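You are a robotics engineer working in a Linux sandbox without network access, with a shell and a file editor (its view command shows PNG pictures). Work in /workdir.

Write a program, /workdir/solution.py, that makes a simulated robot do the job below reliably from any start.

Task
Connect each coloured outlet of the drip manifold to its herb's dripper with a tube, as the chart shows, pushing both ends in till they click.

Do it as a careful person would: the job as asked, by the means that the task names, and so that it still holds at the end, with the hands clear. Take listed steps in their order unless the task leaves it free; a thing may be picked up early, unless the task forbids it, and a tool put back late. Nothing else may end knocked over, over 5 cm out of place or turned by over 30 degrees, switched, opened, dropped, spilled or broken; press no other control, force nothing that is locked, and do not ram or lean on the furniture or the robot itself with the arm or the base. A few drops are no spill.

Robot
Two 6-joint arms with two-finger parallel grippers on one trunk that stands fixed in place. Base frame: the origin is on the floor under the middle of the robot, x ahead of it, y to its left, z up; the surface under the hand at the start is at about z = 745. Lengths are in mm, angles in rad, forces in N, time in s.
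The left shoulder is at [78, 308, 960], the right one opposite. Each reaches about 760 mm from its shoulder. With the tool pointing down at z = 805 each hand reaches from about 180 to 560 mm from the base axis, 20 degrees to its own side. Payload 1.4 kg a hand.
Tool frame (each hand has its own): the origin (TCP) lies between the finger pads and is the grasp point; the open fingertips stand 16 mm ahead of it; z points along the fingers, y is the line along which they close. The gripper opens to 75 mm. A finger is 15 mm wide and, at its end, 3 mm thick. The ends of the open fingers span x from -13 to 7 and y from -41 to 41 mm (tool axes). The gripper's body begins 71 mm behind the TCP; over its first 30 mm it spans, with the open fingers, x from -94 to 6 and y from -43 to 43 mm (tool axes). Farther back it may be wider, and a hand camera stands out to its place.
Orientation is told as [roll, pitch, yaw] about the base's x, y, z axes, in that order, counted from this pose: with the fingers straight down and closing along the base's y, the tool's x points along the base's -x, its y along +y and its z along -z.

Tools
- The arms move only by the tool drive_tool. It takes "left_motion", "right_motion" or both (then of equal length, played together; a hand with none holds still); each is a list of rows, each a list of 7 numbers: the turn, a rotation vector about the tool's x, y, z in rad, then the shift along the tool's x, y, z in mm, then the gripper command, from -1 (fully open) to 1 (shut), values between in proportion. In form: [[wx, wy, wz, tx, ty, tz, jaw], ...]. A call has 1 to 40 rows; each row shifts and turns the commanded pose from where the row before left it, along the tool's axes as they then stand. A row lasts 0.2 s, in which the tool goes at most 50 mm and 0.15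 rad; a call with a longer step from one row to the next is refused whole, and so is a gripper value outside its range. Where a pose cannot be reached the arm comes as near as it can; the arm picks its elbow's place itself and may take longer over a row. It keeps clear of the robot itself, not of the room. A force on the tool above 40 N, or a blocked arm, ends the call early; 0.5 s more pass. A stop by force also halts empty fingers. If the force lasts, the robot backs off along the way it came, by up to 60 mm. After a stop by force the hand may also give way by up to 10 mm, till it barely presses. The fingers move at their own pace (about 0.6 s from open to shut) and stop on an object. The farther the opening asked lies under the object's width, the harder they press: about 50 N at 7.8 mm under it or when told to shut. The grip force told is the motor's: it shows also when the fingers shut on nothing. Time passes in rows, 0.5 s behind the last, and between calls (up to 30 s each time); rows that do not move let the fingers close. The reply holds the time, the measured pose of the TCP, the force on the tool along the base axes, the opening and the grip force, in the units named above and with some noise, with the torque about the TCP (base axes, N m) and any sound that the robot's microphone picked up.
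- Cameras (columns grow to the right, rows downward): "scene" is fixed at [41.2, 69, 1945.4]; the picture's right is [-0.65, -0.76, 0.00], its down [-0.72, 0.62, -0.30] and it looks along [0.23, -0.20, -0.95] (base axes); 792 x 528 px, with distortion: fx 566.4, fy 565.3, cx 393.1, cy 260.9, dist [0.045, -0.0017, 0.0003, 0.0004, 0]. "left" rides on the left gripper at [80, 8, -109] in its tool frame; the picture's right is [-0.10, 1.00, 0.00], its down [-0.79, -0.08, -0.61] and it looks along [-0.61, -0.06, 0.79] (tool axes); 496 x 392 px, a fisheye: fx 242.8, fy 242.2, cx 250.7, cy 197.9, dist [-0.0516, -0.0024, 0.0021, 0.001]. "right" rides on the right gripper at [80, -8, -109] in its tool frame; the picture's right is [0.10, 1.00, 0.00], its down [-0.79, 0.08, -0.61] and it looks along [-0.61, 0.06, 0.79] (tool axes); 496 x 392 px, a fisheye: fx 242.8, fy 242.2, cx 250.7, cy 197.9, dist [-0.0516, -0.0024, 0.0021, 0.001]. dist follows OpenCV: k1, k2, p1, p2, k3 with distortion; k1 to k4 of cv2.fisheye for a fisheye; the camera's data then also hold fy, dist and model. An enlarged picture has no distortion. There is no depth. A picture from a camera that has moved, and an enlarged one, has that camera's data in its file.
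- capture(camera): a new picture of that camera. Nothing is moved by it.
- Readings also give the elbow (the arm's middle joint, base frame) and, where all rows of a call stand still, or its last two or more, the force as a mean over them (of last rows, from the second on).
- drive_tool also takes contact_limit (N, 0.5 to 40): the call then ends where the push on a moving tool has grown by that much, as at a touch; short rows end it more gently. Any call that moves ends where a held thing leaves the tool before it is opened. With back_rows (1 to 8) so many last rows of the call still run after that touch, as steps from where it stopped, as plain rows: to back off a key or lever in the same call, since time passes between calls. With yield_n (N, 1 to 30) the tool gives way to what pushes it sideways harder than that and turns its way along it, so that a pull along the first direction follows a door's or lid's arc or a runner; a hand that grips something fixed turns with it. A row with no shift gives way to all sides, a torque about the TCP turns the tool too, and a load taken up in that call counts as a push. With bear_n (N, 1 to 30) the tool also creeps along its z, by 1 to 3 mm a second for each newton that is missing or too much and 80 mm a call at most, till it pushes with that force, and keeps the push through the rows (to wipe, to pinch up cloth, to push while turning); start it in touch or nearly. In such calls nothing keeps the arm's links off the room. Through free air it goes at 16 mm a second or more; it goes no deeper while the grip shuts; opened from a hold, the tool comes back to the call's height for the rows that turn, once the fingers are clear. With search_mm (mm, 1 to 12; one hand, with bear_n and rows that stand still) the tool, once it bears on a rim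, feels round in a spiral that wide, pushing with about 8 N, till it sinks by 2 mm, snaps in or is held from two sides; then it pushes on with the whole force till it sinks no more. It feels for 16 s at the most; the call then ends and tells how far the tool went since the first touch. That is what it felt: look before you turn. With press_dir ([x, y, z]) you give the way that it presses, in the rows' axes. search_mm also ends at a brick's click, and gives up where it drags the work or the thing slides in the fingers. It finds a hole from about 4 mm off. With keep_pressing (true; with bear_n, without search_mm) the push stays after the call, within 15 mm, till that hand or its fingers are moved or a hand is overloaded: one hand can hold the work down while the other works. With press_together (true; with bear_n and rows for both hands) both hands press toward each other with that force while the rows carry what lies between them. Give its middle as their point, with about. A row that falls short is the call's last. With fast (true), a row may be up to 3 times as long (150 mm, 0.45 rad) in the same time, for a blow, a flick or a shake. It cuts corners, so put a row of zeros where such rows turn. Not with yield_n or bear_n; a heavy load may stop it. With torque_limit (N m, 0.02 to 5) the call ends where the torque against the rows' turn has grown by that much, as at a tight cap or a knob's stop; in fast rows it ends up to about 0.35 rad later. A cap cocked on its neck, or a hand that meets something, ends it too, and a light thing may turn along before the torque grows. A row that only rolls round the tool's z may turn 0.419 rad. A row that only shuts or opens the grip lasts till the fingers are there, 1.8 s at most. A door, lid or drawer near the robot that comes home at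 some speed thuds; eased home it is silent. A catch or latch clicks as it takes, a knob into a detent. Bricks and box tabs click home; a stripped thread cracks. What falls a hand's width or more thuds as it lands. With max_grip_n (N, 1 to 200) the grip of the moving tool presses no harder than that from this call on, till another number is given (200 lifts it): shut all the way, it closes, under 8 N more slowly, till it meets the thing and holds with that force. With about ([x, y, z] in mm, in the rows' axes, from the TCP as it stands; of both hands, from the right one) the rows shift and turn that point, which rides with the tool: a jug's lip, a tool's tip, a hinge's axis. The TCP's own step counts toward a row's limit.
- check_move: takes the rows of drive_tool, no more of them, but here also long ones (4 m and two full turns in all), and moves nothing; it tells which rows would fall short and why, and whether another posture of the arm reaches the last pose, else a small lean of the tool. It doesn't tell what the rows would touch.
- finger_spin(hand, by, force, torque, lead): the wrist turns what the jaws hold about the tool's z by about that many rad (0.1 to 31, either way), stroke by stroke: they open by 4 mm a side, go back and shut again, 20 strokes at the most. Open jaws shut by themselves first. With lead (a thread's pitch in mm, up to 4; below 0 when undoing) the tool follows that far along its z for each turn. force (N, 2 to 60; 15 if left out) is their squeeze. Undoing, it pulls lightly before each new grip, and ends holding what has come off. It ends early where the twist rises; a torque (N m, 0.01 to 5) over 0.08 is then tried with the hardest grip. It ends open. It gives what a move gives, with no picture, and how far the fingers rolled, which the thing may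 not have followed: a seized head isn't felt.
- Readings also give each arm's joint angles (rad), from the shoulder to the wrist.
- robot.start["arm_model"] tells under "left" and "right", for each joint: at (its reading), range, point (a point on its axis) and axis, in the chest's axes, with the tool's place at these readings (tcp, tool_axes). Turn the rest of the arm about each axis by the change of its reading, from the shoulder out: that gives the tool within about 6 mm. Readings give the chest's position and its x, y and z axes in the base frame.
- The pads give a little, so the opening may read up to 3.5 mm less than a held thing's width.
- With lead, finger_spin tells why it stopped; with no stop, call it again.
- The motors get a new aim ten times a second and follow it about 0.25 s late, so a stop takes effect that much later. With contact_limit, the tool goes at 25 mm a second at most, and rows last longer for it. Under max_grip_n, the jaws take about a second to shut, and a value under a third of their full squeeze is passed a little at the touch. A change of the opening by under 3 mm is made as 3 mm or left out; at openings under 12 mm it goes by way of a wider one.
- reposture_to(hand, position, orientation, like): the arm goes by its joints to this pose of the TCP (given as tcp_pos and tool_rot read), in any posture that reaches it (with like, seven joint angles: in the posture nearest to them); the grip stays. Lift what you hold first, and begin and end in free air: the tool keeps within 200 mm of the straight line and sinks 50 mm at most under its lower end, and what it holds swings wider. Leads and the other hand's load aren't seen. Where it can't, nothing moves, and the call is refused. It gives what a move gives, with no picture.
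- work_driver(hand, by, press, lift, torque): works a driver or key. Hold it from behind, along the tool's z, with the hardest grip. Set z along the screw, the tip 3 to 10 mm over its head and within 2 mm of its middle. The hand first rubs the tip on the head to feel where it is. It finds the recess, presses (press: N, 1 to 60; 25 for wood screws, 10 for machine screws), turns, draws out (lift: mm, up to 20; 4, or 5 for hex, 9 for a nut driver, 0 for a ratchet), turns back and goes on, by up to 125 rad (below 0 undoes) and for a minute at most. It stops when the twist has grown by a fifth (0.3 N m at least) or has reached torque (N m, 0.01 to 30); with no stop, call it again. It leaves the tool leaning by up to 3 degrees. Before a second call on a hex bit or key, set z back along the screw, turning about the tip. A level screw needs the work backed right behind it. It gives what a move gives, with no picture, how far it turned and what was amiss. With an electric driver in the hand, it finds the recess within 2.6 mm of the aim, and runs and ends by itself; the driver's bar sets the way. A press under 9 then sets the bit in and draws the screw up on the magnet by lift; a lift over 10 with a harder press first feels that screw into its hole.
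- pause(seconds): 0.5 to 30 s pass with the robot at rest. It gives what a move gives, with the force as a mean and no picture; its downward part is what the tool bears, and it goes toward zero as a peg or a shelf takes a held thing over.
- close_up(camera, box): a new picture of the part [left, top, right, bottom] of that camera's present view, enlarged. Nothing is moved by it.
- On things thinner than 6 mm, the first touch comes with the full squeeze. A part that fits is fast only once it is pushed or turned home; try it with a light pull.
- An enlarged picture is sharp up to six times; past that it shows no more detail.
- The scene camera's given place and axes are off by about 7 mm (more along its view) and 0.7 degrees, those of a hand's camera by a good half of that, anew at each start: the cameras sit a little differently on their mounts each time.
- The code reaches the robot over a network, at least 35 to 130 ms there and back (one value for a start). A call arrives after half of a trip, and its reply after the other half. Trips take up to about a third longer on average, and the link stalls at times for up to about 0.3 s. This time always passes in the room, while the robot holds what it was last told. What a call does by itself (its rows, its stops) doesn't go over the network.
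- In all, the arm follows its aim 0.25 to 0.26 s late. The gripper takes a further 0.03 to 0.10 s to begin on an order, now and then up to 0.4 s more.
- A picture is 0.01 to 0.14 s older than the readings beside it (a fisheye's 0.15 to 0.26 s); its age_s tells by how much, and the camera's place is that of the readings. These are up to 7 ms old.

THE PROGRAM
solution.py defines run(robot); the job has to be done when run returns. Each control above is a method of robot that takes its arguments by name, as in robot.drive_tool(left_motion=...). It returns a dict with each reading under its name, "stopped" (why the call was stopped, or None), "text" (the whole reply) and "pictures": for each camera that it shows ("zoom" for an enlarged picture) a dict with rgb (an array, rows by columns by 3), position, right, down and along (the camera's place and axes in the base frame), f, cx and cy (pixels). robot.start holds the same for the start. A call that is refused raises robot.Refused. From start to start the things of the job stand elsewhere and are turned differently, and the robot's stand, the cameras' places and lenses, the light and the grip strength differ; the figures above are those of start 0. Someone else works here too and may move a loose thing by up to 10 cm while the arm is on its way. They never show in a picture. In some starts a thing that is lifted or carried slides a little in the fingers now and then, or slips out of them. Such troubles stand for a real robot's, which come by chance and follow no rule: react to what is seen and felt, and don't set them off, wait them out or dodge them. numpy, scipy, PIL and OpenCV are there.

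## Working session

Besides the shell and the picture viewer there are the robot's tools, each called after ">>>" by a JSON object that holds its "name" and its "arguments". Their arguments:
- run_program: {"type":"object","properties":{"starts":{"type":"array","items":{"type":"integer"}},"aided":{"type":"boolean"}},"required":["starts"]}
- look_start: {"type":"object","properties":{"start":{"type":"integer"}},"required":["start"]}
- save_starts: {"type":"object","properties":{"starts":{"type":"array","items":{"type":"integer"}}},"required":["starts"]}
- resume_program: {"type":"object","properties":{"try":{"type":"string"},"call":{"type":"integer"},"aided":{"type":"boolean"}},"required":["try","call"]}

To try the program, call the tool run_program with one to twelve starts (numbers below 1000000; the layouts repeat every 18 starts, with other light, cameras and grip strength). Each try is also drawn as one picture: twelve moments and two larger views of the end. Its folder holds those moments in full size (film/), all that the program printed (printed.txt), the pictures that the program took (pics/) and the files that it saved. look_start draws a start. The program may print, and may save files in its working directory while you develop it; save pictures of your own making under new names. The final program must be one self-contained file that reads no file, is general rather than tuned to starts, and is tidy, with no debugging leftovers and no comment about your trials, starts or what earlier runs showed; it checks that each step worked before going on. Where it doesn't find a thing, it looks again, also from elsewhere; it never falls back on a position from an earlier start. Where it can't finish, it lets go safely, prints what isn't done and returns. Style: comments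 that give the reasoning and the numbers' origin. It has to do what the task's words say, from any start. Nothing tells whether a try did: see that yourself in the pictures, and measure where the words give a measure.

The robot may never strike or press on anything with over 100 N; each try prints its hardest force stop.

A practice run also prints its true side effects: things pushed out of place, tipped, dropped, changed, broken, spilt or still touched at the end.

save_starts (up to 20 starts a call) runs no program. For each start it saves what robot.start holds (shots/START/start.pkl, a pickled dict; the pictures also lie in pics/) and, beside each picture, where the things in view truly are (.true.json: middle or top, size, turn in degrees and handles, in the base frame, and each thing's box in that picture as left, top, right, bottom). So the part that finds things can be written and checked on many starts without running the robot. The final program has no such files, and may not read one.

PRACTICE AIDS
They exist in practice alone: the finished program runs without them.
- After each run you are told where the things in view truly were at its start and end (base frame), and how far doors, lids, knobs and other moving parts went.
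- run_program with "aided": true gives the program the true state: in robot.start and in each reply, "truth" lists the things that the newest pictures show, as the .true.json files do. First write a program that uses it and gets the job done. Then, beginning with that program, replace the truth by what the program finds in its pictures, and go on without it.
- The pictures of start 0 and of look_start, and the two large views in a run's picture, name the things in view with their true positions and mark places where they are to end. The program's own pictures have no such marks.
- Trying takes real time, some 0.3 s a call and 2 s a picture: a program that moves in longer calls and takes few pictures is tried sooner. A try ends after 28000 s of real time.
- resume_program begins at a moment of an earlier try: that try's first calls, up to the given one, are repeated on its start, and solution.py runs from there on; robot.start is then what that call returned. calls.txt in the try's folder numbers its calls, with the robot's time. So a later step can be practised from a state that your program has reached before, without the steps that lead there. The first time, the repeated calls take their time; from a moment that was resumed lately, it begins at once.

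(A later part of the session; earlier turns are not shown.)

```bash
cd /workdir; cat src/i_steps.py
```

```text
# ---------------------------------------------------------------- the steps of the job

CLEAR_HEIGHT = TABLE + 250      # over the arches of plugged tubes
SWING_HEIGHT = TABLE + 340      # a tube held by one end then hangs clear of the table and the plants


class Steps:
    """Travelling, looking, taking and plugging."""

    def __init__(self, robot):
        self.robot, self.arms = robot, [Arm(robot, hand) for hand in HANDS]
        self.room, self.working, self.taken_from, self.held = None, None, None, None

    @property
    def rig(self):
        return self.room.calibration.rig()

    # ------------------------------------------------------------ travelling

    def above(self, arm, pose, height):
        """The pose lifted to about this height, its fingers tipped outward as far as the arm needs for that."""
        q = arm.joints_for(pose)
        if q is None:
            raise Trouble('a pose is out of reach')
        across, least = arm.kin.chain(q)[3][1], min(arm.kin.margin(q) - 0.01, 0.06)
        for lower, tip in itertools.product((0, 30, 60, 90), np.arange(0, 66, 6) * DEG):
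            high = Pose([*pose.t[:2], max(height - lower, pose.t[2])], rot(-across * tip) @ pose.R)
            if arm.margin(high) > least and self.room.posture_cost(arm, arm.joints_for(high), 30.) < 1.5:
                return high
        return pose

    def travel(self, arm, goal, height=CLEAR_HEIGHT):
        """Up, over and down to the goal. The other arm is parked first."""
        if self.working not in (None, arm):
            self.park(self.working)
        self.working = arm
        near = norm((goal.t - arm.pose.t)[:2]) < 60 and norm(rotvec(goal.R.T @ arm.pose.R)) < 0.8
        arm.move(*([] if near else [self.above(arm, arm.pose, height), self.above(arm, goal, height)]), goal)

    def park(self, arm):
        arm.move(self.above(arm, arm.pose, CLEAR_HEIGHT), Pose(*arm.kin.pose(PARKED)))
        self.working = None

    def viewpoint(self, arm, target, distance, yaw):
        """A pose near this yaw from which the camera sees the target beside the fingers, or None."""
        best = (np.inf, None)
        for turn, lean in itertools.product(np.arange(-100, 101, 20) * DEG, np.arange(-20, 41, 10) * DEG):
            cost = (turn / (60 * DEG)) ** 2 + ((lean + 10 * DEG) / (35 * DEG)) ** 2
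            if cost < best[0]:
                R = tool_axes(yaw + turn, lean)
                pose = Pose(target - R @ (arm.mount.t + distance * unit([-0.2, 0, 1])), R)
                best = min(best, (cost + self.room.cost(arm, pose, 50.), pose), key=lambda option: option[0])
        return best[1]

    # ------------------------------------------------------------ taking a connector

    def connectors_in(self, arm, view, wanted):
        """The connectors in this picture that are not plugged in; wanted tests a rough position beforehand."""
        plugs, fits = [placed(self.rig(SOCKETS[i]), -UP) for i in self.room.filled], []
        for spot in teal_spots(view):
            at_spot = lambda c: norm(view.project(middle_of(c)) - spot) < 7 * view.pixels_per_mm(c.t)
            if any(map(at_spot, plugs + distinct(view, fits))):
                continue
            connector, merit = connector_on_table(view, spot)
            if wanted(connector.t) and merit > 0.15:
                zoom = arm.look_closely(middle_of(connector), 45)
                new = [(c, merit) for c, merit in fits_in(zoom, arm.hides()) if merit > 0.45 and zoom.shows(c([TIP, TAIL])).all()]
                fits += [(lowered(view, c) if is_clear(self.room, c) else c, merit) for c, merit in new]
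                note('zoom', zoom, conns=distinct(zoom, new))  #dbg
        return distinct(view, fits, plugs)

    def see_resting(self, arm, connector):
        """A close look at a connector that should still be about where it was."""
        view = arm.look_closely(connector([TIP, TAIL]), 22)
        change = lambda c: norm(c.t - connector.t) / 100 + angle_between(c.z, connector.z) / 3
        found, merit = max(fits_in(view, arm.hides(), [connector]), key=lambda fit: fit[1] - change(fit[0]))
        note('rest', view, conn=found, tool=arm.pose, w=arm.width); print(f'  rest q {merit:.2f} tilt {tilt_of(found) / DEG:.0f} az {azimuth_of(found.z) / DEG:.0f}', self.rig.inverse()(found([0, 0, -10])), self.robot.near(found.t))  #dbg
        if merit < 0.3 or norm(found.t - connector.t) > 35:
            raise Trouble('the connector is not where it was seen')
        return found

    def see_held(self, arm, guesses, top=None):
        """The connector in the hand, in tool axes, and the picture that shows it, with a socket's top if given."""
        points = (arm.pose @ guesses[0])([TIP, TAIL])
        view = arm.look_closely(points if top is None else np.vstack([points, top, top - UP * 14]), 9)
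        # A socket's hole looks just like the tip, so the tip counts only while it is seen well beside that.
        with_tip = top is None or angle_between(points[0] - view.position, top - view.position) > 3.5 * DEG
        held, quality = refine_held(view, arm.pose, guesses, arm.hides(), with_tip)
        if quality < 0.6:
            guesses = guesses + search_held(view, arm.pose, arm.hides())
            held, quality = refine_held(view, arm.pose, guesses, arm.hides(), with_tip)
        c = arm.pose @ held; print(f'  held slant {slant_of(held) / DEG:.1f} lat {held.z[1] / DEG:.1f} face', held.t, f'over {overhang_of(held):.1f} q {quality:.2f} tilt {tilt_of(c) / DEG:.1f} w {arm.width}', self.robot.near(c.t))  #dbg
        if top is None or quality < 0.3: note('held', view, conn=c, tool=arm.pose, w=arm.width)  #dbg
        if arm.width < 9 or quality < 0.3:
            raise Trouble('the connector is not in the hand')
        self.held = held
        return held, view

    def take(self, arm, connector, choose=best_grasp):
        """Picks up a connector that was seen a moment ago, and returns how it is held."""
        grasp = None
        for height in (60., 22.):
            grasp = choose(self.room, arm, connector)[1] or grasp
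            if grasp is None:
                raise Trouble('the connector cannot be reached')
            print('  grasp', np.array(grasp[:3]) / DEG, grasp[3])  #dbg
            arm.jaw = jaw_for(grasp[3])
            self.travel(arm, self.above(arm, grasp_pose(connector, *grasp), connector.t[2] + height))
            connector = self.see_resting(arm, connector)
        for lift in (14, 6, 6):      # the hand may nudge the tube as it comes down, so it looks once more
            pose = grasp_pose(connector, *grasp)
            arm.settle(raised(pose, lift), 1.5)
            arm.move(raised(pose, -1), speed=8, free=False)
            connector = self.see_resting(arm, connector)
            miss = grasp_pose(connector, *grasp)(PINCH) - arm.pose(PINCH)
            print(f'  miss {miss @ connector.z:.1f}', miss @ pose.R, arm.force)  #dbg
            if abs(miss @ connector.z) < 2.5 and norm(miss) < 4.5:
                break
        if norm(miss) > 7:
            self.room.blocked.append(pose)
            raise Trouble('the hand does not get down to the connector')
        self.taken_from = connector, grasp[0]
        seen = arm.pose.inverse() @ connector
        self.held = held_as(slant_of(seen), overhang_of(seen))
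        arm.grip(JAW_SHUT, max_grip_n=200)
        if arm.width > HELD_WIDTH + 2:
            self.room.blocked.append(pose)
            arm.grip(jaw_for(grasp[3]))
            raise Trouble('the fingers hold more than the connector')
        arm.move(self.above(arm, pose, pose.t[2] + 35), speed=15)
        return self.see_held(arm, [self.held] + [held_as(slant_of(seen) + d * DEG, overhang_of(seen)) for d in (10, -10)])[0]

    def put_down(self, arm, others):
        """Lays the loose tube that the hand holds on a free part of the table."""
        pose, azimuth = best_bed(self.room, arm, self.arms, self.held, others)
        if pose is None:
            raise Trouble('there is no place to put the tube')
        shifted_out = (Pose(pose.t + out * heading(azimuth) + 100 * UP, pose.R) for out in (180, 120, 60, 0))
        far = next((far for far in shifted_out if arm.margin(far) > 0.05), pose)
        arm.move(self.above(arm, arm.pose, SWING_HEIGHT), self.above(arm, far, SWING_HEIGHT), speed=30)
        arm.move(raised(pose, 40), pose, speed=20)
        self.let_go(arm)

    def let_go(self, arm):
        arm.grip(jaw_for(26))
        arm.move(self.above(arm, arm.pose, arm.pose.t[2] + 60), speed=15)

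    # ------------------------------------------------------------ plugging

    def see_both(self, arm, socket, top, guesses):
        """The held connector and the socket's top from one picture, so that the camera's errors cancel."""
        held, view = self.see_held(arm, guesses, top)
        guess, best = Pose(self.rig.t + top - self.rig(SOCKETS[socket]), self.rig.R), (0.35, top)
        for doubt in (1.5, 4.):
            reaches = np.array([1.7 * doubt, doubt, 1.2, 0.8, 0.5]) * view.pixels_per_mm(top)
            rig, quality, _ = fit_edges([view], rig_outline([socket], arm.hides()), guess, top,
                                        spread([doubt, doubt, doubt / 2], 0.2), reaches)
            best = max(best, (quality, rig(SOCKETS[socket])), key=lambda fit: fit[0])
            if quality > 0.65:
                break
        quality, top = best; note('both', view, conn=arm.pose @ held, rig=Pose(self.rig.t + top - self.rig(SOCKETS[socket]), self.rig.R), tool=arm.pose, w=arm.width); print(f'     socket q {quality:.2f}', top - self.rig(SOCKETS[socket]), 'tip', tool_axes(azimuth_of(-arm.pose.R[:, 0])).T @ ((arm.pose @ held)(TIP) - top) * [-1, 1, -1])  #dbg
        return held, best[1]

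    def pivot(self, arm, socket, top, yaw, lean, slant, held):
        """Turns the connector between the pads to this slant.

        With a light grip, the spigot's tip is held against the socket's side while the hand swings over it.
        """
        ahead, R, lever = heading(yaw), tool_axes(yaw, lean), overhang_of(held) + SPIGOT_LENGTH
        rest = top + ahead * (SOCKET_SIZES[socket][0] + 1.5) - UP * 5.5
        at_tilt = lambda tilt: Pose(rest + lever * (np.sin(tilt) * ahead + np.cos(tilt) * UP) - R @ PINCH, R)
        first, last = slant_of(held) - lean, max(slant - lean - 8 * DEG, -18 * DEG)      # it springs back by about 8
        start = Pose(rest + 4 * ahead - R @ held(TIP), R)
        arm.settle(raised(start, 12), 2., speed=15)
        arm.move(start, speed=8)
        arm.grip(JAW_SHUT, max_grip_n=3)
        push = 3.
        for share in (0.5, 1., 1., 1.):
            pose = at_tilt(first + share * (last - first))
            arm.move(pose, speed=6, force=-push * ahead, at=PINCH)
            short = (arm.pose(PINCH) - pose(PINCH)) @ ahead
            print(f'  pivot push {push:.1f} short {short:.1f} dz {(arm.pose(PINCH) - pose(PINCH))[2]:.1f} give {arm.give(ahead, PINCH):.1f}', arm.force, self.robot.grip)  #dbg
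            if share == 1 and short < 2:
                break
            push = float(np.clip(push + short / arm.give(ahead, PINCH), 0, 9))
        reached = lean + np.arcsin(np.clip((arm.pose(PINCH) - rest) @ ahead / lever, -1, 1))
        arm.grip(JAW_SHUT, max_grip_n=200)
        arm.move(Pose(arm.pose.t + 3 * ahead, R), Pose(arm.pose.t + 3 * ahead + 14 * UP, R), speed=10, free=False)
        guesses = [held_as(reached + d * DEG, overhang_of(held)) for d in (8, 0, 20)]
        return self.see_both(arm, socket, top, guesses + [held])

    def straighten(self, arm, socket, top, yaw, slant, held):
        """Pivots till the connector is held near enough to the planned slant."""
        for _ in range(3):
            worse = push_cost(self.room, arm, socket, yaw, slant_of(held)) - push_cost(self.room, arm, socket, yaw, slant)
            lean = best_lean(self.room, arm, socket, yaw, slant_of(held))[1]
            if lean is None or slant_of(held) < slant + (15 if worse < 1 else 5) * DEG:
                break
            held, top = self.pivot(arm, socket, top, yaw, lean, slant, held)
        return held, top

    def enter(self, arm, socket, top, yaw, held):
        """Sets the spigot into the hole with a light push; where it meets the rim instead, it aims anew."""
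        arm.move(plug_pose(top, yaw, held, 7.), speed=15)
        held, top = self.see_both(arm, socket, top, [held])
        for _ in range(6):
            arm.settle(plug_pose(top, yaw, held, 3.), 1.2, speed=10)
            arm.move(plug_pose(top, yaw, held, -3.), speed=4, force=-UP * 6., at=held(TIP))
            for stirred in (False, True):
                held, top = self.see_both(arm, socket, top, [held])
                tip = (arm.pose @ held)(TIP) - top
                if tip[2] < -2 and norm(tip[:2]) < 3.5:
                    return held, top
                if stirred or norm(tip) > 5:
                    break
                # Friction holds the tip on the hole's edge unless the push leans toward the hole.
                leans = azimuth_of(-tip) + np.array([0, 60, 120, 180, 240, 300, 0]) * DEG
                arm.stir(plug_pose(top, yaw, held, -2.), [2.5 * heading(a) - 4 * UP for a in leans] + [-7 * UP], held(TIP))
                print('  stirred')  #dbg
            arm.move(raised(arm.pose, 5), speed=10, free=False)
        raise Trouble('the spigot does not find the hole')

    def press(self, arm, yaw, held, clicks):
        """Pushes straight down, harder step by step, till one more click has been heard."""
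        for force in (15., 22., 29., MOST_PUSH):
            if arm.clicks == clicks:
                arm.move(plug_pose((arm.pose @ held)(TIP), yaw, held, 0.), speed=10, force=-UP * force, at=held(TIP))
                print('  press', force, arm.force, self.robot.near(arm.pose.t))  #dbg
        return arm.clicks > clicks

    def plug(self, arm, socket, yaw, slant):
        """From a little above the socket to the click, and then the hand lets go and backs off."""
        view = arm.look()
        rig = arm.sight_rig(view) or self.rig
        note('rig', view, rig=rig)  #dbg
        held, top = self.see_both(arm, socket, rig(SOCKETS[socket]), [self.held])
        for _ in range(3):
            held, top = self.straighten(arm, socket, top, yaw, slant, held)
            if not 10 < overhang_of(held) < 24:      # the fingertips would meet the socket, or hold only the taper
                raise Trouble('the connector has slid in the fingers')
            clicks = arm.clicks
            held, top = self.enter(arm, socket, top, yaw, held)
            entered = arm.pose
            clicked = self.press(arm, yaw, held, clicks)
            eased = Pose([*entered.t[:2], max(arm.pose.t[2], plug_pose(top, yaw, held).t[2])], entered.R)
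            arm.move(eased, speed=12, force=-UP * 3., at=held(TIP))
            if clicked:
                self.see_both(arm, socket, top, [held]); say(f'  plugged {socket} n={self.robot.n}')  #dbg
                self.room.filled.add(socket)
                return self.let_go(arm)
            arm.move(raised(arm.pose, 16), speed=8, free=False)
            held, top = self.see_both(arm, socket, top, [held])
        raise Trouble('the connector does not click')

    def over_socket(self, arm, socket, yaws):
        """The yaw and slant to plug at, and the pose in which the hand waits beside the socket's top."""
        _, yaw, slant = best_plugging(self.room, arm, socket, slant_of(self.held), yaws)
        if yaw is None:
            raise Trouble('the socket cannot be reached')
        R = tool_axes(yaw, best_lean(self.room, arm, socket, yaw, slant_of(self.held))[1])
        return yaw, slant, Pose(self.rig(SOCKETS[socket]) + 18 * heading(yaw) + 14 * UP - R @ self.held(TIP), R)

    def lay(self, arm, socket, azimuth):
        """Carries a loose tube to the socket and lets its hanging end down toward the azimuth."""
        yaw, slant, goal = self.over_socket(arm, socket, starting_yaws(azimuth))
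        options = [Pose(goal.t + out * heading(azimuth) + 55 * UP, tool_axes(yaw + share * wrap(azimuth - yaw), 20 * DEG))
                   for out in (90, 60, 30) for share in (1., 0.66, 0.33, 0.)]
        outside_pose = next((pose for pose in options if self.room.cost(arm, pose, HELD_WIDTH) < 3), raised(goal, 30))
        say(f'  lay az {azimuth / DEG:.0f} yaw {yaw / DEG:.0f} slant {slant / DEG:.0f} lay yaw {azimuth_of(-outside_pose.R[:, 0]) / DEG:.0f}')  #dbg
        high = self.above(arm, outside_pose, SWING_HEIGHT)
        arm.move(self.above(arm, arm.pose, SWING_HEIGHT), high, speed=30)
        arm.move(outside_pose, raised(goal, 15), goal, speed=20)
        self.robot.film()  #dbg
        return yaw, slant

    def swing(self, arm, first, goal):
        """Carries the free end of a tube that is plugged in at first to the goal, over the arches.

        The higher the hand goes, the nearer it has to stay to the plug, or the tube would pull on that.
        """
        anchor = self.rig(SOCKETS[first] + UP * BODY_LENGTH)

        def aloft(pose, within, height):
            out = (pose.t - anchor) * [1, 1, 0]
            nearer = Pose(pose.t - unit(out) * max(0., norm(out) - within), pose.R)
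            return self.above(arm, nearer if arm.margin(nearer) > 0.02 else pose, anchor[2] + height)

        way = self.rig.inverse()(np.linspace(arm.pose.t, goal.t, 12))
        within, height = (115, 170) if chord_distance(way, self.room.joined).min() < 30 else (150, 120)
        arm.move(aloft(arm.pose, within, height), aloft(goal, within, height), aloft(goal, 185, 85), goal, speed=25)

    def bring(self, arm, first, socket):
        """Carries the free end of a plugged tube over to its other socket.

        An arch may have sagged over that socket, so the hand comes in from the far side and sweeps it back.
        """
        yaw, slant, goal = self.over_socket(arm, socket, finishing_yaws(self.room, first, socket))
        spare = max(255 - tube_needed(self.room, first, socket, yaw), 0)

        def cost(pose):
            clear = chord_distance(self.rig.inverse()(pose.t), self.room.joined)[0]
            return self.room.cost(arm, pose, HELD_WIDTH) + max(110 - clear, 0) / 25 + norm(pose.t - goal.t) / 150

        sides = [Pose(goal.t + min(45, spare) * heading(a) + 10 * UP, goal.R) for a in np.arange(0, 360, 45) * DEG]
        side = min([goal] + sides, key=cost)
        say(f'  bring yaw {wrap(yaw) / DEG:.0f} slant {slant / DEG:.0f} need {tube_needed(self.room, first, socket, yaw):.0f}', side.t - goal.t)  #dbg
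        self.swing(arm, first, side)
        arm.move(goal, speed=15)
        self.robot.film()  #dbg
        return yaw, slant

    def put_back(self, arm, first):
        """Lays the free end of a plugged tube down where it was taken, tilted as it was, so that it stays there."""
        connector, roll = self.taken_from
        slants = [slant_of(self.held) + more * DEG for more in range(0, 90, 10)]
        poses = [raised(grasp_pose(connector, roll, 0., slant, HELD_WIDTH), 5 + 0.2 * (slant - slants[0]) / DEG) for slant in slants]
        self.swing(arm, first, next((pose for pose in poses if self.room.cost(arm, pose, 26.) < 4), raised(poses[-1], 20)))

    def unplug(self, arm, socket, toward):
        """Pulls the connector out of this socket, from which its tube leads toward an azimuth. Returns how it is held."""
        self.room.filled.discard(socket)
        _, yaw, slant = best_plugging(self.room, arm, socket, PUSH_SLANT, starting_yaws(toward))
        self.room.filled.add(socket)
        if yaw is None:
            raise Trouble('the socket cannot be reached')
        held, connector = held_as(slant), placed(self.rig(SOCKETS[socket]), -UP)
        arm.jaw = jaw_for(40)
        for height in (45, 15, 0):
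            pose = plug_pose(connector.t, yaw, held)
            self.travel(arm, raised(pose, height))
            connector = self.see_resting(arm, connector)
        arm.settle(plug_pose(connector.t, yaw, held), 1.5, speed=8)
        arm.grip(JAW_SHUT, max_grip_n=200)
        self.taken_from, self.held = None, held
        self.room.filled.discard(socket)
        pose = arm.pose
        for force in (10., 18., 26., 34.):
            arm.move(raised(pose, 4), speed=10, force=UP * force, at=held(TIP))
            if arm.pose.t[2] > pose.t[2] + 0.3 * force + 8:
                break
        arm.move(raised(pose, 35), speed=15, free=False)
        return self.see_held(arm, [held])[0]
```

```bash
cd /workdir; cat src/k_job.py; cat src/z_dbg.py exp.py
```

```text
# ---------------------------------------------------------------- the job

class Job(Steps):
    """Finds the rig, reads the chart and connects one tube after the other."""

    def __init__(self, robot):
        super().__init__(robot)
        self.loose, self.plans, self.laid, self.failed = [], {}, {}, []

    # ------------------------------------------------------------ getting to know the table

    def survey(self):
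        """Finds the rig from above, then lets each hand see it in several postures to calibrate its arm."""
        for arm in self.arms:
            arm.drive(arm.path_through([PARKED], 45))
        scene = View(self.robot.capture(camera='scene')['pictures']['scene'])
        rig, clarity = search_rig(scene)
        print('rig', rig.t, clarity); self.robot.box = scene.box_around(rig([50, 0, 80]), 400)  #dbg
        self.room = Room(Calibration(rig))
        for arm in self.arms:
            arm.calibration = self.room.calibration
        for arm, side in zip(self.arms, (1, -1)):
            for y, x, z, yaw, lean in ((110, 60, 205, 0, 5), (170, 20, 130, -100, 10), (-60, 70, 175, 50, 30),
                                       (150, 0, 120, 0, -25), (100, 20, 140, 80, 20)):
                poses = (Pose(self.rig([x, side * (y + out), z]), tool_axes(side * yaw * DEG, lean * DEG))
                         for out in np.arange(0, 400, 25))
                pose = next((pose for pose in poses if self.room.cost(arm, pose, 75.) < 0.5), None)
                if pose:
                    self.travel(arm, pose, TABLE + 200)
                    view = arm.look()
                    r = arm.sight_rig(view)
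                    note('survey', view, rig=r)  #dbg
            self.look_for_loose([(-10, side * 335, 0)])

    def look_at(self, target, yaw, distance=260., arm=None):
        """A picture of this place, with the calibration refreshed by it, and the arm that took it."""
        likeliest = self.arms[int(target[1] < 0)] if arm is None else arm
        for arm in sorted(self.arms, key=lambda other: other is not likeliest):
            pose = self.viewpoint(arm, target, distance, yaw)
            if pose:
                arm.jaw = JAW_OPEN
                self.travel(arm, pose)
                view = arm.look()
                r = arm.sight_rig(view)
                note('zone', view, rig=r)  #dbg
                return arm, view
        raise Trouble('there is no pose to look from')

    def look_for_loose(self, places):
        """Adds the loose tubes' connectors that are seen from these places (x, y in the rig's frame, yaw in degrees)."""
        within_reach = lambda point: any(norm((point - arm.kin.base)[:2]) < 520 for arm in self.arms)
        for x, y, yaw in places:
            target = self.rig([x, y, 0])
            own = self.arms[int(y < 0)] if abs(y) > 300 else None
            arm, view = self.look_at(target, yaw * DEG, arm=own)
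            for connector in self.connectors_in(arm, view, lambda p: within_reach(p) and norm(p - target) < 230):
                if all(norm(middle_of(connector) - middle_of(other)) > 13 for other in self.loose):
                    self.loose.append(connector)
        print('loose', [(*self.rig.inverse()(c.t).round().astype(int).tolist(), round(azimuth_of(-c.z) / DEG)) for c in self.loose])  #dbg

    # ------------------------------------------------------------ the first end

    def plan(self, pairs):
        """How each arm would lay each tube, given those before it."""
        room = Room(self.room.calibration)
        room.filled, room.joined = set(self.room.filled), list(self.room.joined)
        for pair in pairs:
            self.plans[pair] = best_laying(room, self.arms, pair, self.failed, self.loose)
            room.filled |= set(pair)
            room.joined.append(pair)

    def choose_tube(self, pairs):
        """The arm and the loose connector for the first of these pairs, so that the later ones get theirs too.

        Also tells whether that connector has to be moved to a better place first.
        """
        direct = np.array([[best_grasp(self.room, arm, c)[0] for c in self.loose] for arm in self.arms])
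        taking = np.minimum(direct, 8.)
        laying = np.array([[self.plans[pair][arm][0] for pair in pairs] for arm in self.arms])
        apart = np.array([[norm(self.rig(SOCKETS[pair[0]]) - c.t) for c in self.loose] for pair in pairs])
        costs = np.minimum(laying[:, :, None] + taking[:, None, :] + apart / 300, 50.)
        chosen = dict(zip(*linear_sum_assignment(costs.min(0) - 50. * (np.arange(len(pairs)) == 0)[:, None])))
        if 0 not in chosen or costs[:, 0, chosen[0]].min() >= 50:
            raise Trouble('no loose tube is within reach')
        which = costs[:, 0, chosen[0]].argmin()
        return self.arms[which], self.loose.pop(chosen[0]), direct[which, chosen[0]] == np.inf

    def move_tube(self, connector):
        """Takes a connector that lies badly in any way, and puts its tube down in a better place."""
        arm = min(self.arms, key=lambda arm: any_grasp(self.room, arm, connector)[0])
        say('MOVE', arm.hand, self.robot.n)  #dbg
        self.take(arm, connector, any_grasp)
        self.put_down(arm, self.loose)

    def start_tube(self, pairs):
        """Plugs a loose tube in at one socket of the first pair."""
        for _ in range(3):
            arm, connector, lies_badly = self.choose_tube(pairs)
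            if not lies_badly:
                break
            self.move_tube(connector)
            self.loose = []
            self.look_for_loose(BESIDE)
        _, first, azimuth = self.plans[pairs[0]][arm]
        say('TUBE', pairs[0], arm.hand, first, round(azimuth / DEG), self.robot.n, self.robot.t)  #dbg
        self.take(arm, connector)
        self.lay_and_plug(arm, first, azimuth)

    def lay_and_plug(self, arm, first, azimuth):
        self.laid[first] = azimuth
        self.plug_somehow(arm, first, lambda: self.lay(arm, first, azimuth))

    def plug_somehow(self, arm, socket, approach):
        """Approaches and plugs. While the connector still sits well in the hand, a failure is met with another yaw."""
        for tries_left in (2, 1, 0):
            yaw, slant = approach()
            try:
                return self.plug(arm, socket, yaw, slant)
            except Trouble as trouble:
                say('  AGAIN', trouble, self.robot.n); self.robot.film()  #dbg
                if not tries_left or arm.jaw != JAW_SHUT or socket in self.room.filled:
                    raise
            self.room.blocked.append(plug_pose(self.rig(SOCKETS[socket]), yaw, held_as(slant)))
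            arm.grip(JAW_SHUT, max_grip_n=200)
            arm.move(self.above(arm, arm.pose, arm.pose.t[2] + 40), speed=10, free=False)
            if not 11 < overhang_of(self.see_held(arm, [self.held])[0]) < 23:
                raise Trouble('the connector has slid in the fingers')

    # ------------------------------------------------------------ the second end

    def find_free_end(self, first, arm):
        """The other connector of the tube that is plugged in at first. The tube leads from its tail to the socket."""
        anchor = self.rig(SOCKETS[first])

        def is_new(c):
            """Within the tube's length of the plug, and none of the loose tubes' connectors."""
            return norm(c([0, 0, -60]) - anchor) < 240 and np.abs(self.rig.inverse()(c.t)[1]) < 250 + 200 * (c.z[2] < -0.2) \
                and not lay_there_before(c)

        def lay_there_before(c):
            return any(norm(middle_of(c) - middle_of(other)) < 14 and c.z @ other.z > 0.8 for other in self.loose)

        def unlike(c):
            out = (middle_of(c) - anchor) * [1, 1, 0]
            askew = norm(cross(unit(out), c.z * [1, 1, 0])) + 2 * max(0., -unit(out) @ c.z)
            return max(0., norm(out) - 270) / 25 + max(0., 170 - norm(out)) / 120 + 1.5 * askew + 0.3 * (c.z[2] > -0.2) \
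                + 2 * lay_there_before(c)

        seen = []
        for turn, reach in ((0, 1), (0, 0.5), (60, 0.9), (-60, 0.9), (120, 0.9), (-120, 0.9), (180, 0.9)):
            azimuth = self.laid[first] + turn * DEG
            target = anchor + reach * SPAN[first >= COUNT] * heading(azimuth)
            try:
                arm, view = self.look_at(np.array([*target[:2], TABLE]), azimuth + np.pi, arm=arm)
            except Trouble:
                continue
            seen += self.connectors_in(arm, view, lambda point: norm((point - anchor)[:2]) < 350)
            print('  candidates', [(round(float(unlike(c)), 1), *self.rig.inverse()(c.t).round().astype(int).tolist()) for c in seen])  #dbg
            if min(map(unlike, seen), default=1) < 1:
                return min(seen, key=unlike)
        return min(filter(is_new, seen), key=unlike, default=None)

    def finish_tube(self, first, second, lay_anew):
        """Takes the free end of the tube that is plugged in at first, and plugs it in at second."""
        finishing = {arm: best_finishing(self.room, arm, first, second)[0] for arm in self.arms}
        cost = lambda arm, c: best_grasp(self.room, arm, c)[0] + finishing[arm]
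        expected = landing(self.room, first, self.laid[first])
        connector = self.find_free_end(first, min(self.arms, key=lambda arm: cost(arm, expected)))
        if connector:
            arm = min(self.arms, key=lambda arm: cost(arm, connector))
            d = connector.t - self.rig(SOCKETS[first]); say(' E2', arm.hand, self.robot.n, 'landed', round(norm(d[:2])), round(azimuth_of(d) / DEG), round(tilt_of(connector) / DEG), round(azimuth_of(connector.z) / DEG), 'cost', cost(arm, connector))  #dbg
        if connector is None or lay_anew or cost(arm, connector) == np.inf:
            toward = azimuth_of(connector.t - self.rig(SOCKETS[first])) if connector else self.laid[first]
            return self.lay_again(first, second, toward)
        self.take(arm, connector)
        self.plug_somehow(arm, second, lambda: self.bring(arm, first, second))
        self.robot.film()  #dbg

    def lay_again(self, first, second, toward):
        """Where the free end cannot be had, the tube is pulled out again and laid another way."""
        self.failed.append((first, self.laid[first]))
        room = Room(self.room.calibration)
        room.filled, room.joined = self.room.filled - {first}, self.room.joined
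        plans = best_laying(room, self.arms, (first, second), self.failed)
        arm = min(self.arms, key=lambda arm: plans[arm][0] + best_plugging(room, arm, first, PUSH_SLANT, starting_yaws(toward))[0])
        if plans[arm][0] == np.inf:
            raise Trouble('the tube cannot be laid in another way')
        say('RELAY', arm.hand, plans[arm], self.robot.n)  #dbg
        self.unplug(arm, first, toward)
        self.lay_and_plug(arm, *plans[arm][1:])

    # ------------------------------------------------------------ all of it

    def recover(self, pair):
        """After a step that failed: whatever the hand still holds is put down, and the hand goes up."""
        arm, plugged = self.working, self.room.filled & set(pair)
        if arm is None:
            return
        try:
            if arm.jaw == JAW_SHUT and arm.width > 3:
                arm.grip(JAW_SHUT, max_grip_n=200)
                arm.move(self.above(arm, arm.pose, arm.pose.t[2] + 30), speed=10, free=False)
                if len(plugged) == 1 and self.taken_from:
                    self.put_back(arm, *plugged)
                elif not plugged:
                    self.put_down(arm, self.loose)
        except Trouble as trouble:
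            say('  recover:', trouble)  #dbg
            pass
        try:
            self.let_go(arm)
        except Trouble as trouble:
            say('  recover:', trouble)  #dbg
            pass

    def connect(self, pairs):
        """Connects the first of these pairs; tells whether that worked."""
        pair, setbacks = pairs[0], 0
        for _ in range(12):
            plugged = self.room.filled & set(pair)
            try:
                if len(plugged) == 2:
                    self.room.joined.append(pair)
                    return True
                if plugged:
                    self.finish_tube(*plugged, *(set(pair) - plugged), lay_anew=setbacks >= 3)
                else:
                    if setbacks or not self.loose:
                        self.loose = []
                        self.look_for_loose(BESIDE)
                        if setbacks > 1 or len(self.loose) < len(pairs):
                            self.look_for_loose(ELSEWHERE)
                        self.plan(pairs[:1])
                    self.start_tube(pairs)
                setbacks = 0
            except Trouble as trouble:
                say('TROUBLE', trouble, self.robot.n); self.robot.film(); self.robot.trouble()  #dbg
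                setbacks += 1
                self.recover(pair)
        return False

    def connect_all(self, pairs):
        pairs = sorted(pairs, key=lambda pair: abs(SOCKETS[pair[1], 1]) + 0.1 * abs(SOCKETS[pair[0], 1]))
        self.plan(pairs)
        while pairs:
            if not self.connect(pairs): return  #dbg
            pairs.pop(0)


BESIDE = [(-10, 335, 0), (-10, -335, 0)]
ELSEWHERE = [(20, -110, 0), (20, 110, 0), (150, 400, 0), (150, -400, 0)]

import pickle, time as _time
np.set_printoptions(precision=1, suppress=True, linewidth=200)
LOG = []; NOTES = []; TEXT = []
import builtins
def print(*a): TEXT.append(' '.join(map(str, a)))
def say(*a): print(*a); builtins.print(*a)
class Enough(Exception): pass
class Spy:
    def __init__(s, robot, pics=False):
        s._r = robot; s.start = robot.start; s.Refused = robot.Refused; s._pics = pics; s.truth = []; s.n = 0; s.t = 0; s.box = None; s.grip = None; s.troubles = 0
        LOG.append(('start', {}, dict(robot.start)))
    def __getattr__(s, name):
        def f(**k):
            r = getattr(s._r, name)(**k); s.n += 1; s.t = r.get('time', s.t)
            if 'truth' in r: s.truth = r['truth']
            if 'left_gripper_force' in r: s.grip = (r['left_gripper_force'], r['right_gripper_force'])
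            LOG.append((name, k, {a: b for a, b in r.items() if s._pics or a != 'pictures'}))
            odd = [f'{a}={b}' for a, b in r.items() if (a == 'stopped' and b) or not (a.startswith(('left_', 'right_', 'chest')) or a in ('stopped', 'text', 'pictures', 'time', 'truth') or 'allow a turn' in a)]
            odd = [o for o in odd if not o.startswith(('taken', 'stopped in row')) and 'times; it has' not in o]
            if odd and name != 'check_move': print('     #', s.n, str(odd)[:260])
            return r
        return f
    def film(s):
        if s.box: note('scene', View(s.close_up(camera='scene', box=s.box)['pictures']['zoom']))
    def trouble(s):
        s.troubles += 1
        if s.troubles > MAX_TROUBLES: raise Enough()
    def near(s, p):
        c = [t for t in s.truth if 'conn' in t['name']]
        if not c: return None
        t = min(c, key=lambda t: norm(np.array(t['centre']) - p)); return t['centre'], t.get('yaw'), t.get('tilt')
def note(tag, view, **k):
    d = dict(view.__dict__); d.pop('soft'); d['rgb'] = cv2.imencode('.png', view.rgb)[1]
    NOTES.append((tag, len(LOG) - 1, d, {a: ((b.t, b.R) if isinstance(b, Pose) else [(c.t, c.R) for c in b] if a == 'conns' else b) for a, b in k.items()}))
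def save_log():
    open('dbg.txt', 'w').write('\n'.join(TEXT))
    pickle.dump(LOG, open('log.pkl', 'wb')); pickle.dump(NOTES, open('notes.pkl', 'wb'))
MAX_TROUBLES=3
M=[1,0,4,2,3,6,5]
def run(robot):
    robot=Spy(robot)
    try:
        J=Job(robot); J.survey()
        J.connect_all([(o,7+d) for o,d in enumerate(M)])
        J.park(J.working); robot.film()
    except Enough: pass
    finally: save_log()
```

```bash
cd /workdir; cat src/g_room.py src/h_plan.py
```

```text
# ---------------------------------------------------------------- what the hand has to keep clear of

@functools.lru_cache
def hand_shape(opening):
    """Balls (centre in tool axes, radius) that outline the hand, so close that no socket fits between them.

    The fingers' outline was measured in pictures; the body's size is the data sheet's.
    """
    back = lambda z: np.interp(z, [-53, -38, 16], [-94, -60, -8])
    outline = [(x, z) for z in np.linspace(16, -53, 6) for x in np.linspace(back(z), 7, 2 - int(back(z) / 16))[1:]] \
        + [(back(z), z) for z in np.r_[np.linspace(16, -38, 11), np.linspace(-41, -53, 5)]]
    # The fingertips may come nearer to things than the rest: their place is known best.
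    fingers = [[x, side * (opening / 2 + finger_thickness(z)), z, -6 * (z > 0)] for side in (-1, 1) for x, z in outline]
    body = [[x, y, z, 0] for x in np.linspace(-94, 6, 7) for y in np.linspace(-43, 43, 6) for z in (-71, -101)
            if z == -71 or abs(y) == 43 or x in (-94, 6)]
    camera = [[20, 0, -108, 8], [40, 0, -108, 8], [60, 0, -110, 8], [86, 0, -122, 20]]
    wrist = [[-44, 0, -125, 35], [*WRIST, 40]]
    balls = np.array(fingers + body + camera + wrist, float)
    return balls[:, :3], balls[:, 3]


def outside(*excess):
    """Distance to a box or cylinder from how far a point exceeds it in each of its directions; negative inside."""
    excess = np.array(np.broadcast_arrays(*excess))
    return np.linalg.norm(np.maximum(excess, 0), axis=0) + np.minimum(excess.max(0), 0)


def between(value, low, high):
    return np.maximum(low - value, value - high)


def body_distance(points):
    """Distance to the robot's base plate and the arms' columns, sized by where check_move stops the hand."""
    x, y, z = points.T
    plate = outside(x - 161, np.abs(y) - 441, between(z, 811, 857))
    columns = outside(np.hypot(x - 60, np.abs(y) - 300) - 52, between(z, 830, 985))
    return np.minimum(plate, columns)


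def rig_distance(points, filled, spared=None):
    """Distance of points in the rig's frame to manifold, planter, plants, plugs and all sockets but the spared one."""
    x, y, z = points.T
    pipe = outside(np.hypot(x, z - 24) - np.where(np.abs(y) > 193, 17.5, 14.5), between(y, -232, 262))
    feet = outside(np.abs(x) - 31, between(np.abs(y), 193, 215), z - 8)
    walls = np.maximum(between(x, 76, 228), np.abs(y) - 269)
    planter = np.minimum(outside(walls, z - 58), outside(between(walls, -9, 0), z - 71))
    plants = outside(between(x, 170, 225), np.abs(y) - 255, z - 140)
    apart = np.hypot(x - SOCKETS[:, :1], y - SOCKETS[:, 1:2])
    sockets = outside(apart - 12.3, z - SOCKETS[:, 2:])[np.arange(len(SOCKETS)) != spared]
    plugs = outside(apart - BODY_RADIUS, z - SOCKETS[:, 2:] - BODY_LENGTH)[sorted(filled)]
    return np.min([pipe, feet, planter, plants, *sockets, *plugs], 0)


def arch_distance(points, pair, pinch):
    """Distance of points in the rig's frame to the arch of a tube that is plugged into both sockets of the pair.

    It is negative under the arch and beyond it as seen from the pinch: a part of the hand there may hook the tube.
    """
    a, b = SOCKETS[list(pair)] + UP * BODY_LENGTH
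    span, along = norm((b - a)[:2]), unit((b - a) * [1, 1, 0])
    across = cross(UP, along) * np.copysign(1, cross(along, pinch - a)[2])
    s = np.linspace(0, 1, 20)
    blend, rise = s * s * (3 - 2 * s), 215 - 0.55 * norm(b - a)      # it leaves both straight up and is a tube long
    x = (points - a) @ along
    height = np.interp(x, span * blend, a[2] + (b[2] - a[2]) * blend + 3 * s * (1 - s) * rise)
    return outside((points - a) @ across, between(x, 0, span), points[:, 2] - height)


def chord_distance(points, pairs):
    """Level distance of points in the rig's frame to the nearest line between the sockets of one of the pairs."""
    lines = [np.linspace(*SOCKETS[list(pair), :2], 12) for pair in pairs] or [np.full((1, 2), 1e4)]
    return np.linalg.norm(np.atleast_2d(points)[:, None, :2] - np.vstack(lines), axis=2).min(1)


def tightness(value, least, ample):
    """A cost: nothing from ample on, 1 at least, and prohibitive below that."""
    return np.inf if value < least else (max(ample - value, 0) / (ample - least)) ** 2


class Room:
    """What stands on the table, and what it costs an arm to take a pose among it."""

    def __init__(self, calibration):
        self.calibration, self.filled, self.joined, self.blocked = calibration, set(), [], []

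    def posture_cost(self, arm, q, opening):
        """Nearness of these joint readings to the joints' limits and the robot's own body."""
        cost = tightness(arm.kin.margin(q), 0.02, 0.2) if q is not None else np.inf
        if cost < np.inf:
            centres, radii = hand_shape(opening)
            tcp, R, joints, _ = arm.kin.chain(q)
            clear = body_distance(np.vstack([centres @ R.T + tcp, joints[3]])) - np.r_[radii, 40]
            cost += tightness(clear.min(), 1, 16)
        return cost

    def cost(self, arm, pose, opening, socket=None):
        cost = self.posture_cost(arm, arm.joints_for(pose), opening)
        if cost < np.inf:
            centres, radii = hand_shape(opening)
            points = (self.calibration.rig().inverse() @ pose)(centres)
            cost += 2 * tightness((rig_distance(points, self.filled, socket) - radii).min(), 3, 14)
            cost += tightness((points[:, 2] - radii)[centres[:, 2] < -20].min(), 6, 24)
            for other in self.blocked:
                cost += 3 * (norm(pose.t - other.t) < 25) * np.exp(-(norm(rotvec(pose.R.T @ other.R)) / 0.4) ** 2)
            for pair in self.joined:      # the fingers may push an arch aside, but the camera's stalk would hook it
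                depth = np.maximum(15 + radii - arch_distance(points, pair, points[0]), 0)
                cost += min((depth / np.where(centres[:, 0] > 10, 25, 45)).max() ** 2, 3.)
        return cost


# ---------------------------------------------------------------- choosing grasps and yaws

GRASP_SLANT = 68 * DEG      # with less, the palm meets the table or the tube's arch
PUSH_SLANT = 20 * DEG       # the push then points nearly at the wrist, and the camera stays high
MOST_PUSH = 36.             # covers the 25 N that the tightest fit takes, with joint friction; the arm stops at 40 N
HELD_WIDTH = 13.
# A tube that is plugged in at one end arches over and comes down about this far away, its free connector leaning
# so far from the vertical (outlet, dripper).
SPAN, LANDING_TILT = (245., 225.), (52 * DEG, 40 * DEG)


def grasp_pose(connector, roll, twist, slant, opening):
    """The tool pose that takes the connector with this slant.

    The hand may be rolled about the connector's axis, and twisted about its own: closing turns the connector into line.
    """
    R = rot(connector.z * roll) @ tool_axes(azimuth_of(-connector.z), slant - tilt_of(connector)) @ rot(UP * twist)
    pose = Pose(connector([0, 0, -OVERHANG]) - R @ PINCH, R)
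    lowest = pose(hand_shape(opening)[0])[:, 2].min()
    return Pose(pose.t + UP * max(0., TABLE - lowest), R)


def cheapest_grasp(room, arm, connector, options):
    """Of options (cost, grasp), the one of the least cost with the room's added; a grasp is as grasp_pose takes it."""
    best = (np.inf, None)
    for cost, grasp in sorted(options):
        if cost >= best[0]:
            break
        pose = grasp_pose(connector, *grasp)
        lifted_by = pose(PINCH)[2] - connector([0, 0, -OVERHANG])[2]
        cost += tightness(-lifted_by, -8, -3.5) * 3
        if cost < best[0]:
            cost += room.cost(arm, pose, grasp[3])
        if cost < best[0]:
            cost += 0.3 * room.posture_cost(arm, arm.joints_for(raised(pose, 45)), grasp[3])
        if cost < best[0]:
            best = cost, grasp
    return best


def awkwardness(tilt, roll, twist, opening):
    """A roll lifts one finger off a connector that lies flat; a twisted hand needs a wider opening."""
    return (roll * np.sin(tilt) ** 3 / (22 * DEG)) ** 2 + (roll / (80 * DEG)) ** 2 + (twist / (20 * DEG)) ** 2 \
        + (0.3 + abs(twist) / (15 * DEG)) * (opening < 30)


def best_grasp(room, arm, connector, coarse=False):
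    """The least cost at which this arm can take the connector for plugging, and the grasp for that."""
    tilt = tilt_of(connector)
    rolls = np.arange(-60, 61, 30 if coarse else 15) * DEG
    twists = [0.] if coarse else np.array([0, -14, 14, -28, 28]) * DEG
    slants = [s for s in np.arange(28, 93, 8) * DEG if -30 * DEG < s - tilt < 40 * DEG]
    options = [(awkwardness(tilt, roll, twist, opening) + ((slant - GRASP_SLANT) / (25 * DEG)) ** 2,
                (roll, twist, slant, opening))
               for roll, twist, slant, opening in itertools.product(rolls, twists, slants, (34., 23.))]
    best = cheapest_grasp(room, arm, connector, [option for option in options if option[0] < 4])
    return best if best[0] < 4.5 else (np.inf, None)


def any_grasp(room, arm, connector):
    """Like best_grasp, but just for moving the connector to a better place: at any slant and either way round."""
    tilt = tilt_of(connector)
    options = [(awkwardness(tilt, roll, twist, opening) + (lean / (40 * DEG)) ** 2 + back / 6,
                (roll, twist + back, tilt + lean, opening))
               for roll, twist, back, lean, opening in itertools.product(
                   np.arange(-45, 46, 15) * DEG, np.array([0, -20, 20, -35, 35]) * DEG, (0, np.pi),
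                   np.arange(-48, 49, 12) * DEG, (34., 23.))]
    return cheapest_grasp(room, arm, connector, [option for option in options if option[0] < 7])


def flat_at(point, azimuth):
    """A connector lying on the table with its tube toward the azimuth."""
    return placed([point[0], point[1], TABLE + BODY_RADIUS], -heading(azimuth))


def best_bed(room, arm, arms, held, others):
    """Where to put down a loose tube so that it can be taken well: the tool pose to let go in, and the tube's azimuth."""
    rig, best = room.calibration.rig(), (np.inf, None, None)
    for x, y, side, azimuth in itertools.product((-60, -10), (320, 370, 420), (-1, 1), np.arange(-90, 91, 15) * DEG):
        bed = flat_at(rig([x, side * y, 0]), azimuth)
        tube = rig.inverse()(bed(np.outer(np.arange(0, -301, -30), UP)))
        cost = (azimuth / (60 * DEG)) ** 2 + norm(bed.t - arm.pose.t) / 400 + sum(norm(c.t - bed.t) < 45 for c in others) \
            + tightness(rig_distance(tube, room.filled).min(), -30, 20) + max(0., np.abs(tube[:, 1]).max() - 480) / 50
        for lean in np.array([-10, 10, 30]) * DEG:
            R = tool_axes(azimuth + np.pi * (slant_of(held) < 0), lean)
            lowest = min((R @ held(TIP))[2], (R @ held(TAIL))[2], (R @ held.t)[2] - BODY_RADIUS, (R @ PINCH)[2] - 10)
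            pose = Pose([*(bed.t - R @ held.t)[:2], TABLE + 4 - lowest], R)
            total = cost + (room.cost(arm, pose, 30.) if cost < best[0] else 0)
            if total < best[0]:
                total += min(best_grasp(room, other, bed, coarse=True)[0] for other in arms)
            if total < best[0]:
                best = total, pose, azimuth
    return best[1:]


def plug_pose(top, yaw, held, height=-SPIGOT_LENGTH):
    """The tool pose that holds the connector upright with its tip this high over a socket's top."""
    R = tool_axes(yaw, slant_of(held))
    R = turn_onto(R @ held.z, -UP) @ R
    return Pose(top + UP * height - R @ held(TIP), R)


def push_cost(room, arm, socket, yaw, slant):
    """The cost of pushing a connector home at this yaw and slant."""
    held = held_as(slant)
    pose = plug_pose(room.calibration.rig()(SOCKETS[socket]), yaw, held)
    cost = room.cost(arm, pose, 26., socket)
    if cost < np.inf:
        q = arm.joints_for(pose)
        cost += 0.5 * room.posture_cost(arm, q + arm.bracing(q, -UP * MOST_PUSH, held(TIP)), HELD_WIDTH)
    return cost


def best_lean(room, arm, socket, yaw, slant):
    """The least cost of pivoting a connector of this slant at the socket, and the hand's lean for that.

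    The spigot should start at most 40 degrees off the vertical, or it may jam against the socket's side.
    """
    top, best = room.calibration.rig()(SOCKETS[socket]), (np.inf, None)
    liked = float(np.clip(slant - 40 * DEG, PUSH_SLANT, 45 * DEG))
    for change in np.array([0, 6, -6, 12, -12, 18]) * DEG:
        cost, R = (change / (12 * DEG)) ** 2, tool_axes(yaw, liked + change)
        for ahead, height in ((34, 22), (8, 30)):      # where the pads are as the swing begins and ends
            if cost < best[0]:
                pose = Pose(top + ahead * heading(yaw) + height * UP - R @ PINCH, R)
                cost += 0.3 * room.cost(arm, pose, HELD_WIDTH, socket)
        if cost < best[0]:
            best = cost, liked + change
    return best


def tube_needed(room, first, socket, yaw):
    """How much tube it takes from the plug at first to a hand that begins to pivot at the socket.

    The tube leaves the fingers about 70 mm from the socket on the palm's side, and bends with a radius of about 18 mm.
    """
    back = room.calibration.rig().R @ (SOCKETS[first] - SOCKETS[socket])
    ahead, aside = back @ heading(yaw) - 70, abs(back @ heading(yaw + np.pi / 2)) - 18
    return 30 + np.hypot(np.hypot(ahead, aside), back[2]) + 18 * np.arctan2(max(aside, 0), ahead)


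def best_plugging(room, arm, socket, slant, yaws):
    """The least cost of plugging a connector held at this slant, with the yaw and the slant to do it at.

    yaws lists the yaws to choose from, each behind its own cost.
    """
    best = (np.inf, None, None)
    options = [(cost + (change / (14 * DEG)) ** 2, yaw, PUSH_SLANT + change)
               for cost, yaw in yaws for change in np.array([0, 12, -12]) * DEG]
    for cost, yaw, pushed_at in sorted(options):
        if cost >= best[0]:
            break
        cost += push_cost(room, arm, socket, yaw, pushed_at)
        if cost < best[0]:      # pivoting often ends some degrees short
            cost += 0.3 * min(push_cost(room, arm, socket, yaw, pushed_at + 10 * DEG), 3.)
        if cost < best[0]:
            cost += best_lean(room, arm, socket, yaw, slant)[0]
        if cost < best[0]:
            best = cost, yaw, pushed_at
    return best


def starting_yaws(azimuth):
    """The tube leaves the hand on the palm's side, so the yaw should lie near the azimuth in which it is laid."""
    return [((turn / (35 * DEG)) ** 2, azimuth + turn) for turn in np.arange(-50, 51, 10) * DEG]


def finishing_yaws(room, first, socket):
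    """With the palm turned from the first socket, the tube has to go round the hand; from 265 mm on it is taut."""
    back = azimuth_of(room.calibration.rig().R @ (SOCKETS[first] - SOCKETS[socket]))
    return [(0.3 * (turn / (80 * DEG)) ** 2 + 2 * tightness(-tube_needed(room, first, socket, back + turn), -262, -205),
             back + turn) for turn in np.arange(-150, 151, 10) * DEG]


def landing(room, socket, azimuth):
    """How the free connector comes to rest when the tube is laid from this socket toward the azimuth."""
    tilt = LANDING_TILT[socket >= COUNT]
    axis = np.sin(tilt) * heading(azimuth) - np.cos(tilt) * UP
    face = room.calibration.rig()(SOCKETS[socket]) + SPAN[socket >= COUNT] * heading(azimuth)
    return placed([face[0], face[1], TABLE + resting_height(axis)], axis)


def is_clear(room, connector, by=0.):
    points = room.calibration.rig().inverse()(connector([TIP, TAIL / 2, TAIL * 1.4]))
    return rig_distance(points, room.filled).min() > by


def lands_freely(room, connector):
    """On bare table between the planter's back and the table's edge, which lies 110 mm or more before the manifold."""
    return -95 < room.calibration.rig().inverse()(connector(TIP))[0] < 228 and is_clear(room, connector, 12)


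def best_finishing(room, arm, first, second):
    """best_plugging for the second end of a tube that is plugged in at first."""
    return best_plugging(room, arm, second, GRASP_SLANT, finishing_yaws(room, first, second))


def laying_cost(room, first, azimuth, others):
    """The hand comes in along the tube's line. That has to lead away from the arches, or the hand drags one along.

    Nor should the free end come down beside one of the other connectors.
    """
    line = SOCKETS[first] + np.outer(np.arange(0, 250, 30), room.calibration.rig().R.T @ heading(azimuth))
    clear = chord_distance(line, room.joined)
    apart = min((norm(middle_of(c) - middle_of(landing(room, first, azimuth))) for c in others), default=np.inf)
    return (max(min(clear[0], 75) + 15 - clear[1:].min(), 0) / 15) ** 2 + 0.5 * tightness(apart, 0, 50)


def best_laying(room, arms, pair, failed=(), others=()):
    """For each arm that may start the tube: the least cost, the socket to fill first and where to lay the tube.

    failed lists the sockets and azimuths that have been tried in vain.
    """
    best = {arm: (np.inf, None, None) for arm in arms}
    for first, second in (pair, pair[::-1]):
        finish = {arm: best_finishing(room, arm, first, second)[0] for arm in arms}
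        azimuths = np.arange(-180, 180, 5) * DEG
        retake = np.full(len(azimuths), 9.)
        for i, azimuth in enumerate(azimuths):
            free_end = landing(room, first, azimuth)
            if lands_freely(room, free_end):
                for arm in [arm for arm in arms if finish[arm] < np.inf]:
                    cost = best_grasp(room, arm, free_end, coarse=True)[0] + finish[arm]
                    retake[i] = min(retake[i], cost + laying_cost(room, first, azimuth, others))
        # The tube comes down some degrees off where it is aimed, so the neighbouring azimuths count too.
        likely = sum(share * np.roll(retake, k - 2) for k, share in enumerate((0.06, 0.24, 0.4, 0.24, 0.06)))
        for socket, azimuth in failed:
            likely += (socket == first) * (0.7 + 1.5 * (np.abs(wrap(azimuths - azimuth)) < 12 * DEG))
        for i, arm in itertools.product(sorted(np.flatnonzero(retake < 9), key=likely.__getitem__), arms):
            if likely[i] < best[arm][0]:
                cost = likely[i] + best_plugging(room, arm, first, GRASP_SLANT, starting_yaws(azimuths[i]))[0]
                if cost < best[arm][0]:
                    best[arm] = cost, first, azimuths[i]
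    return best
```

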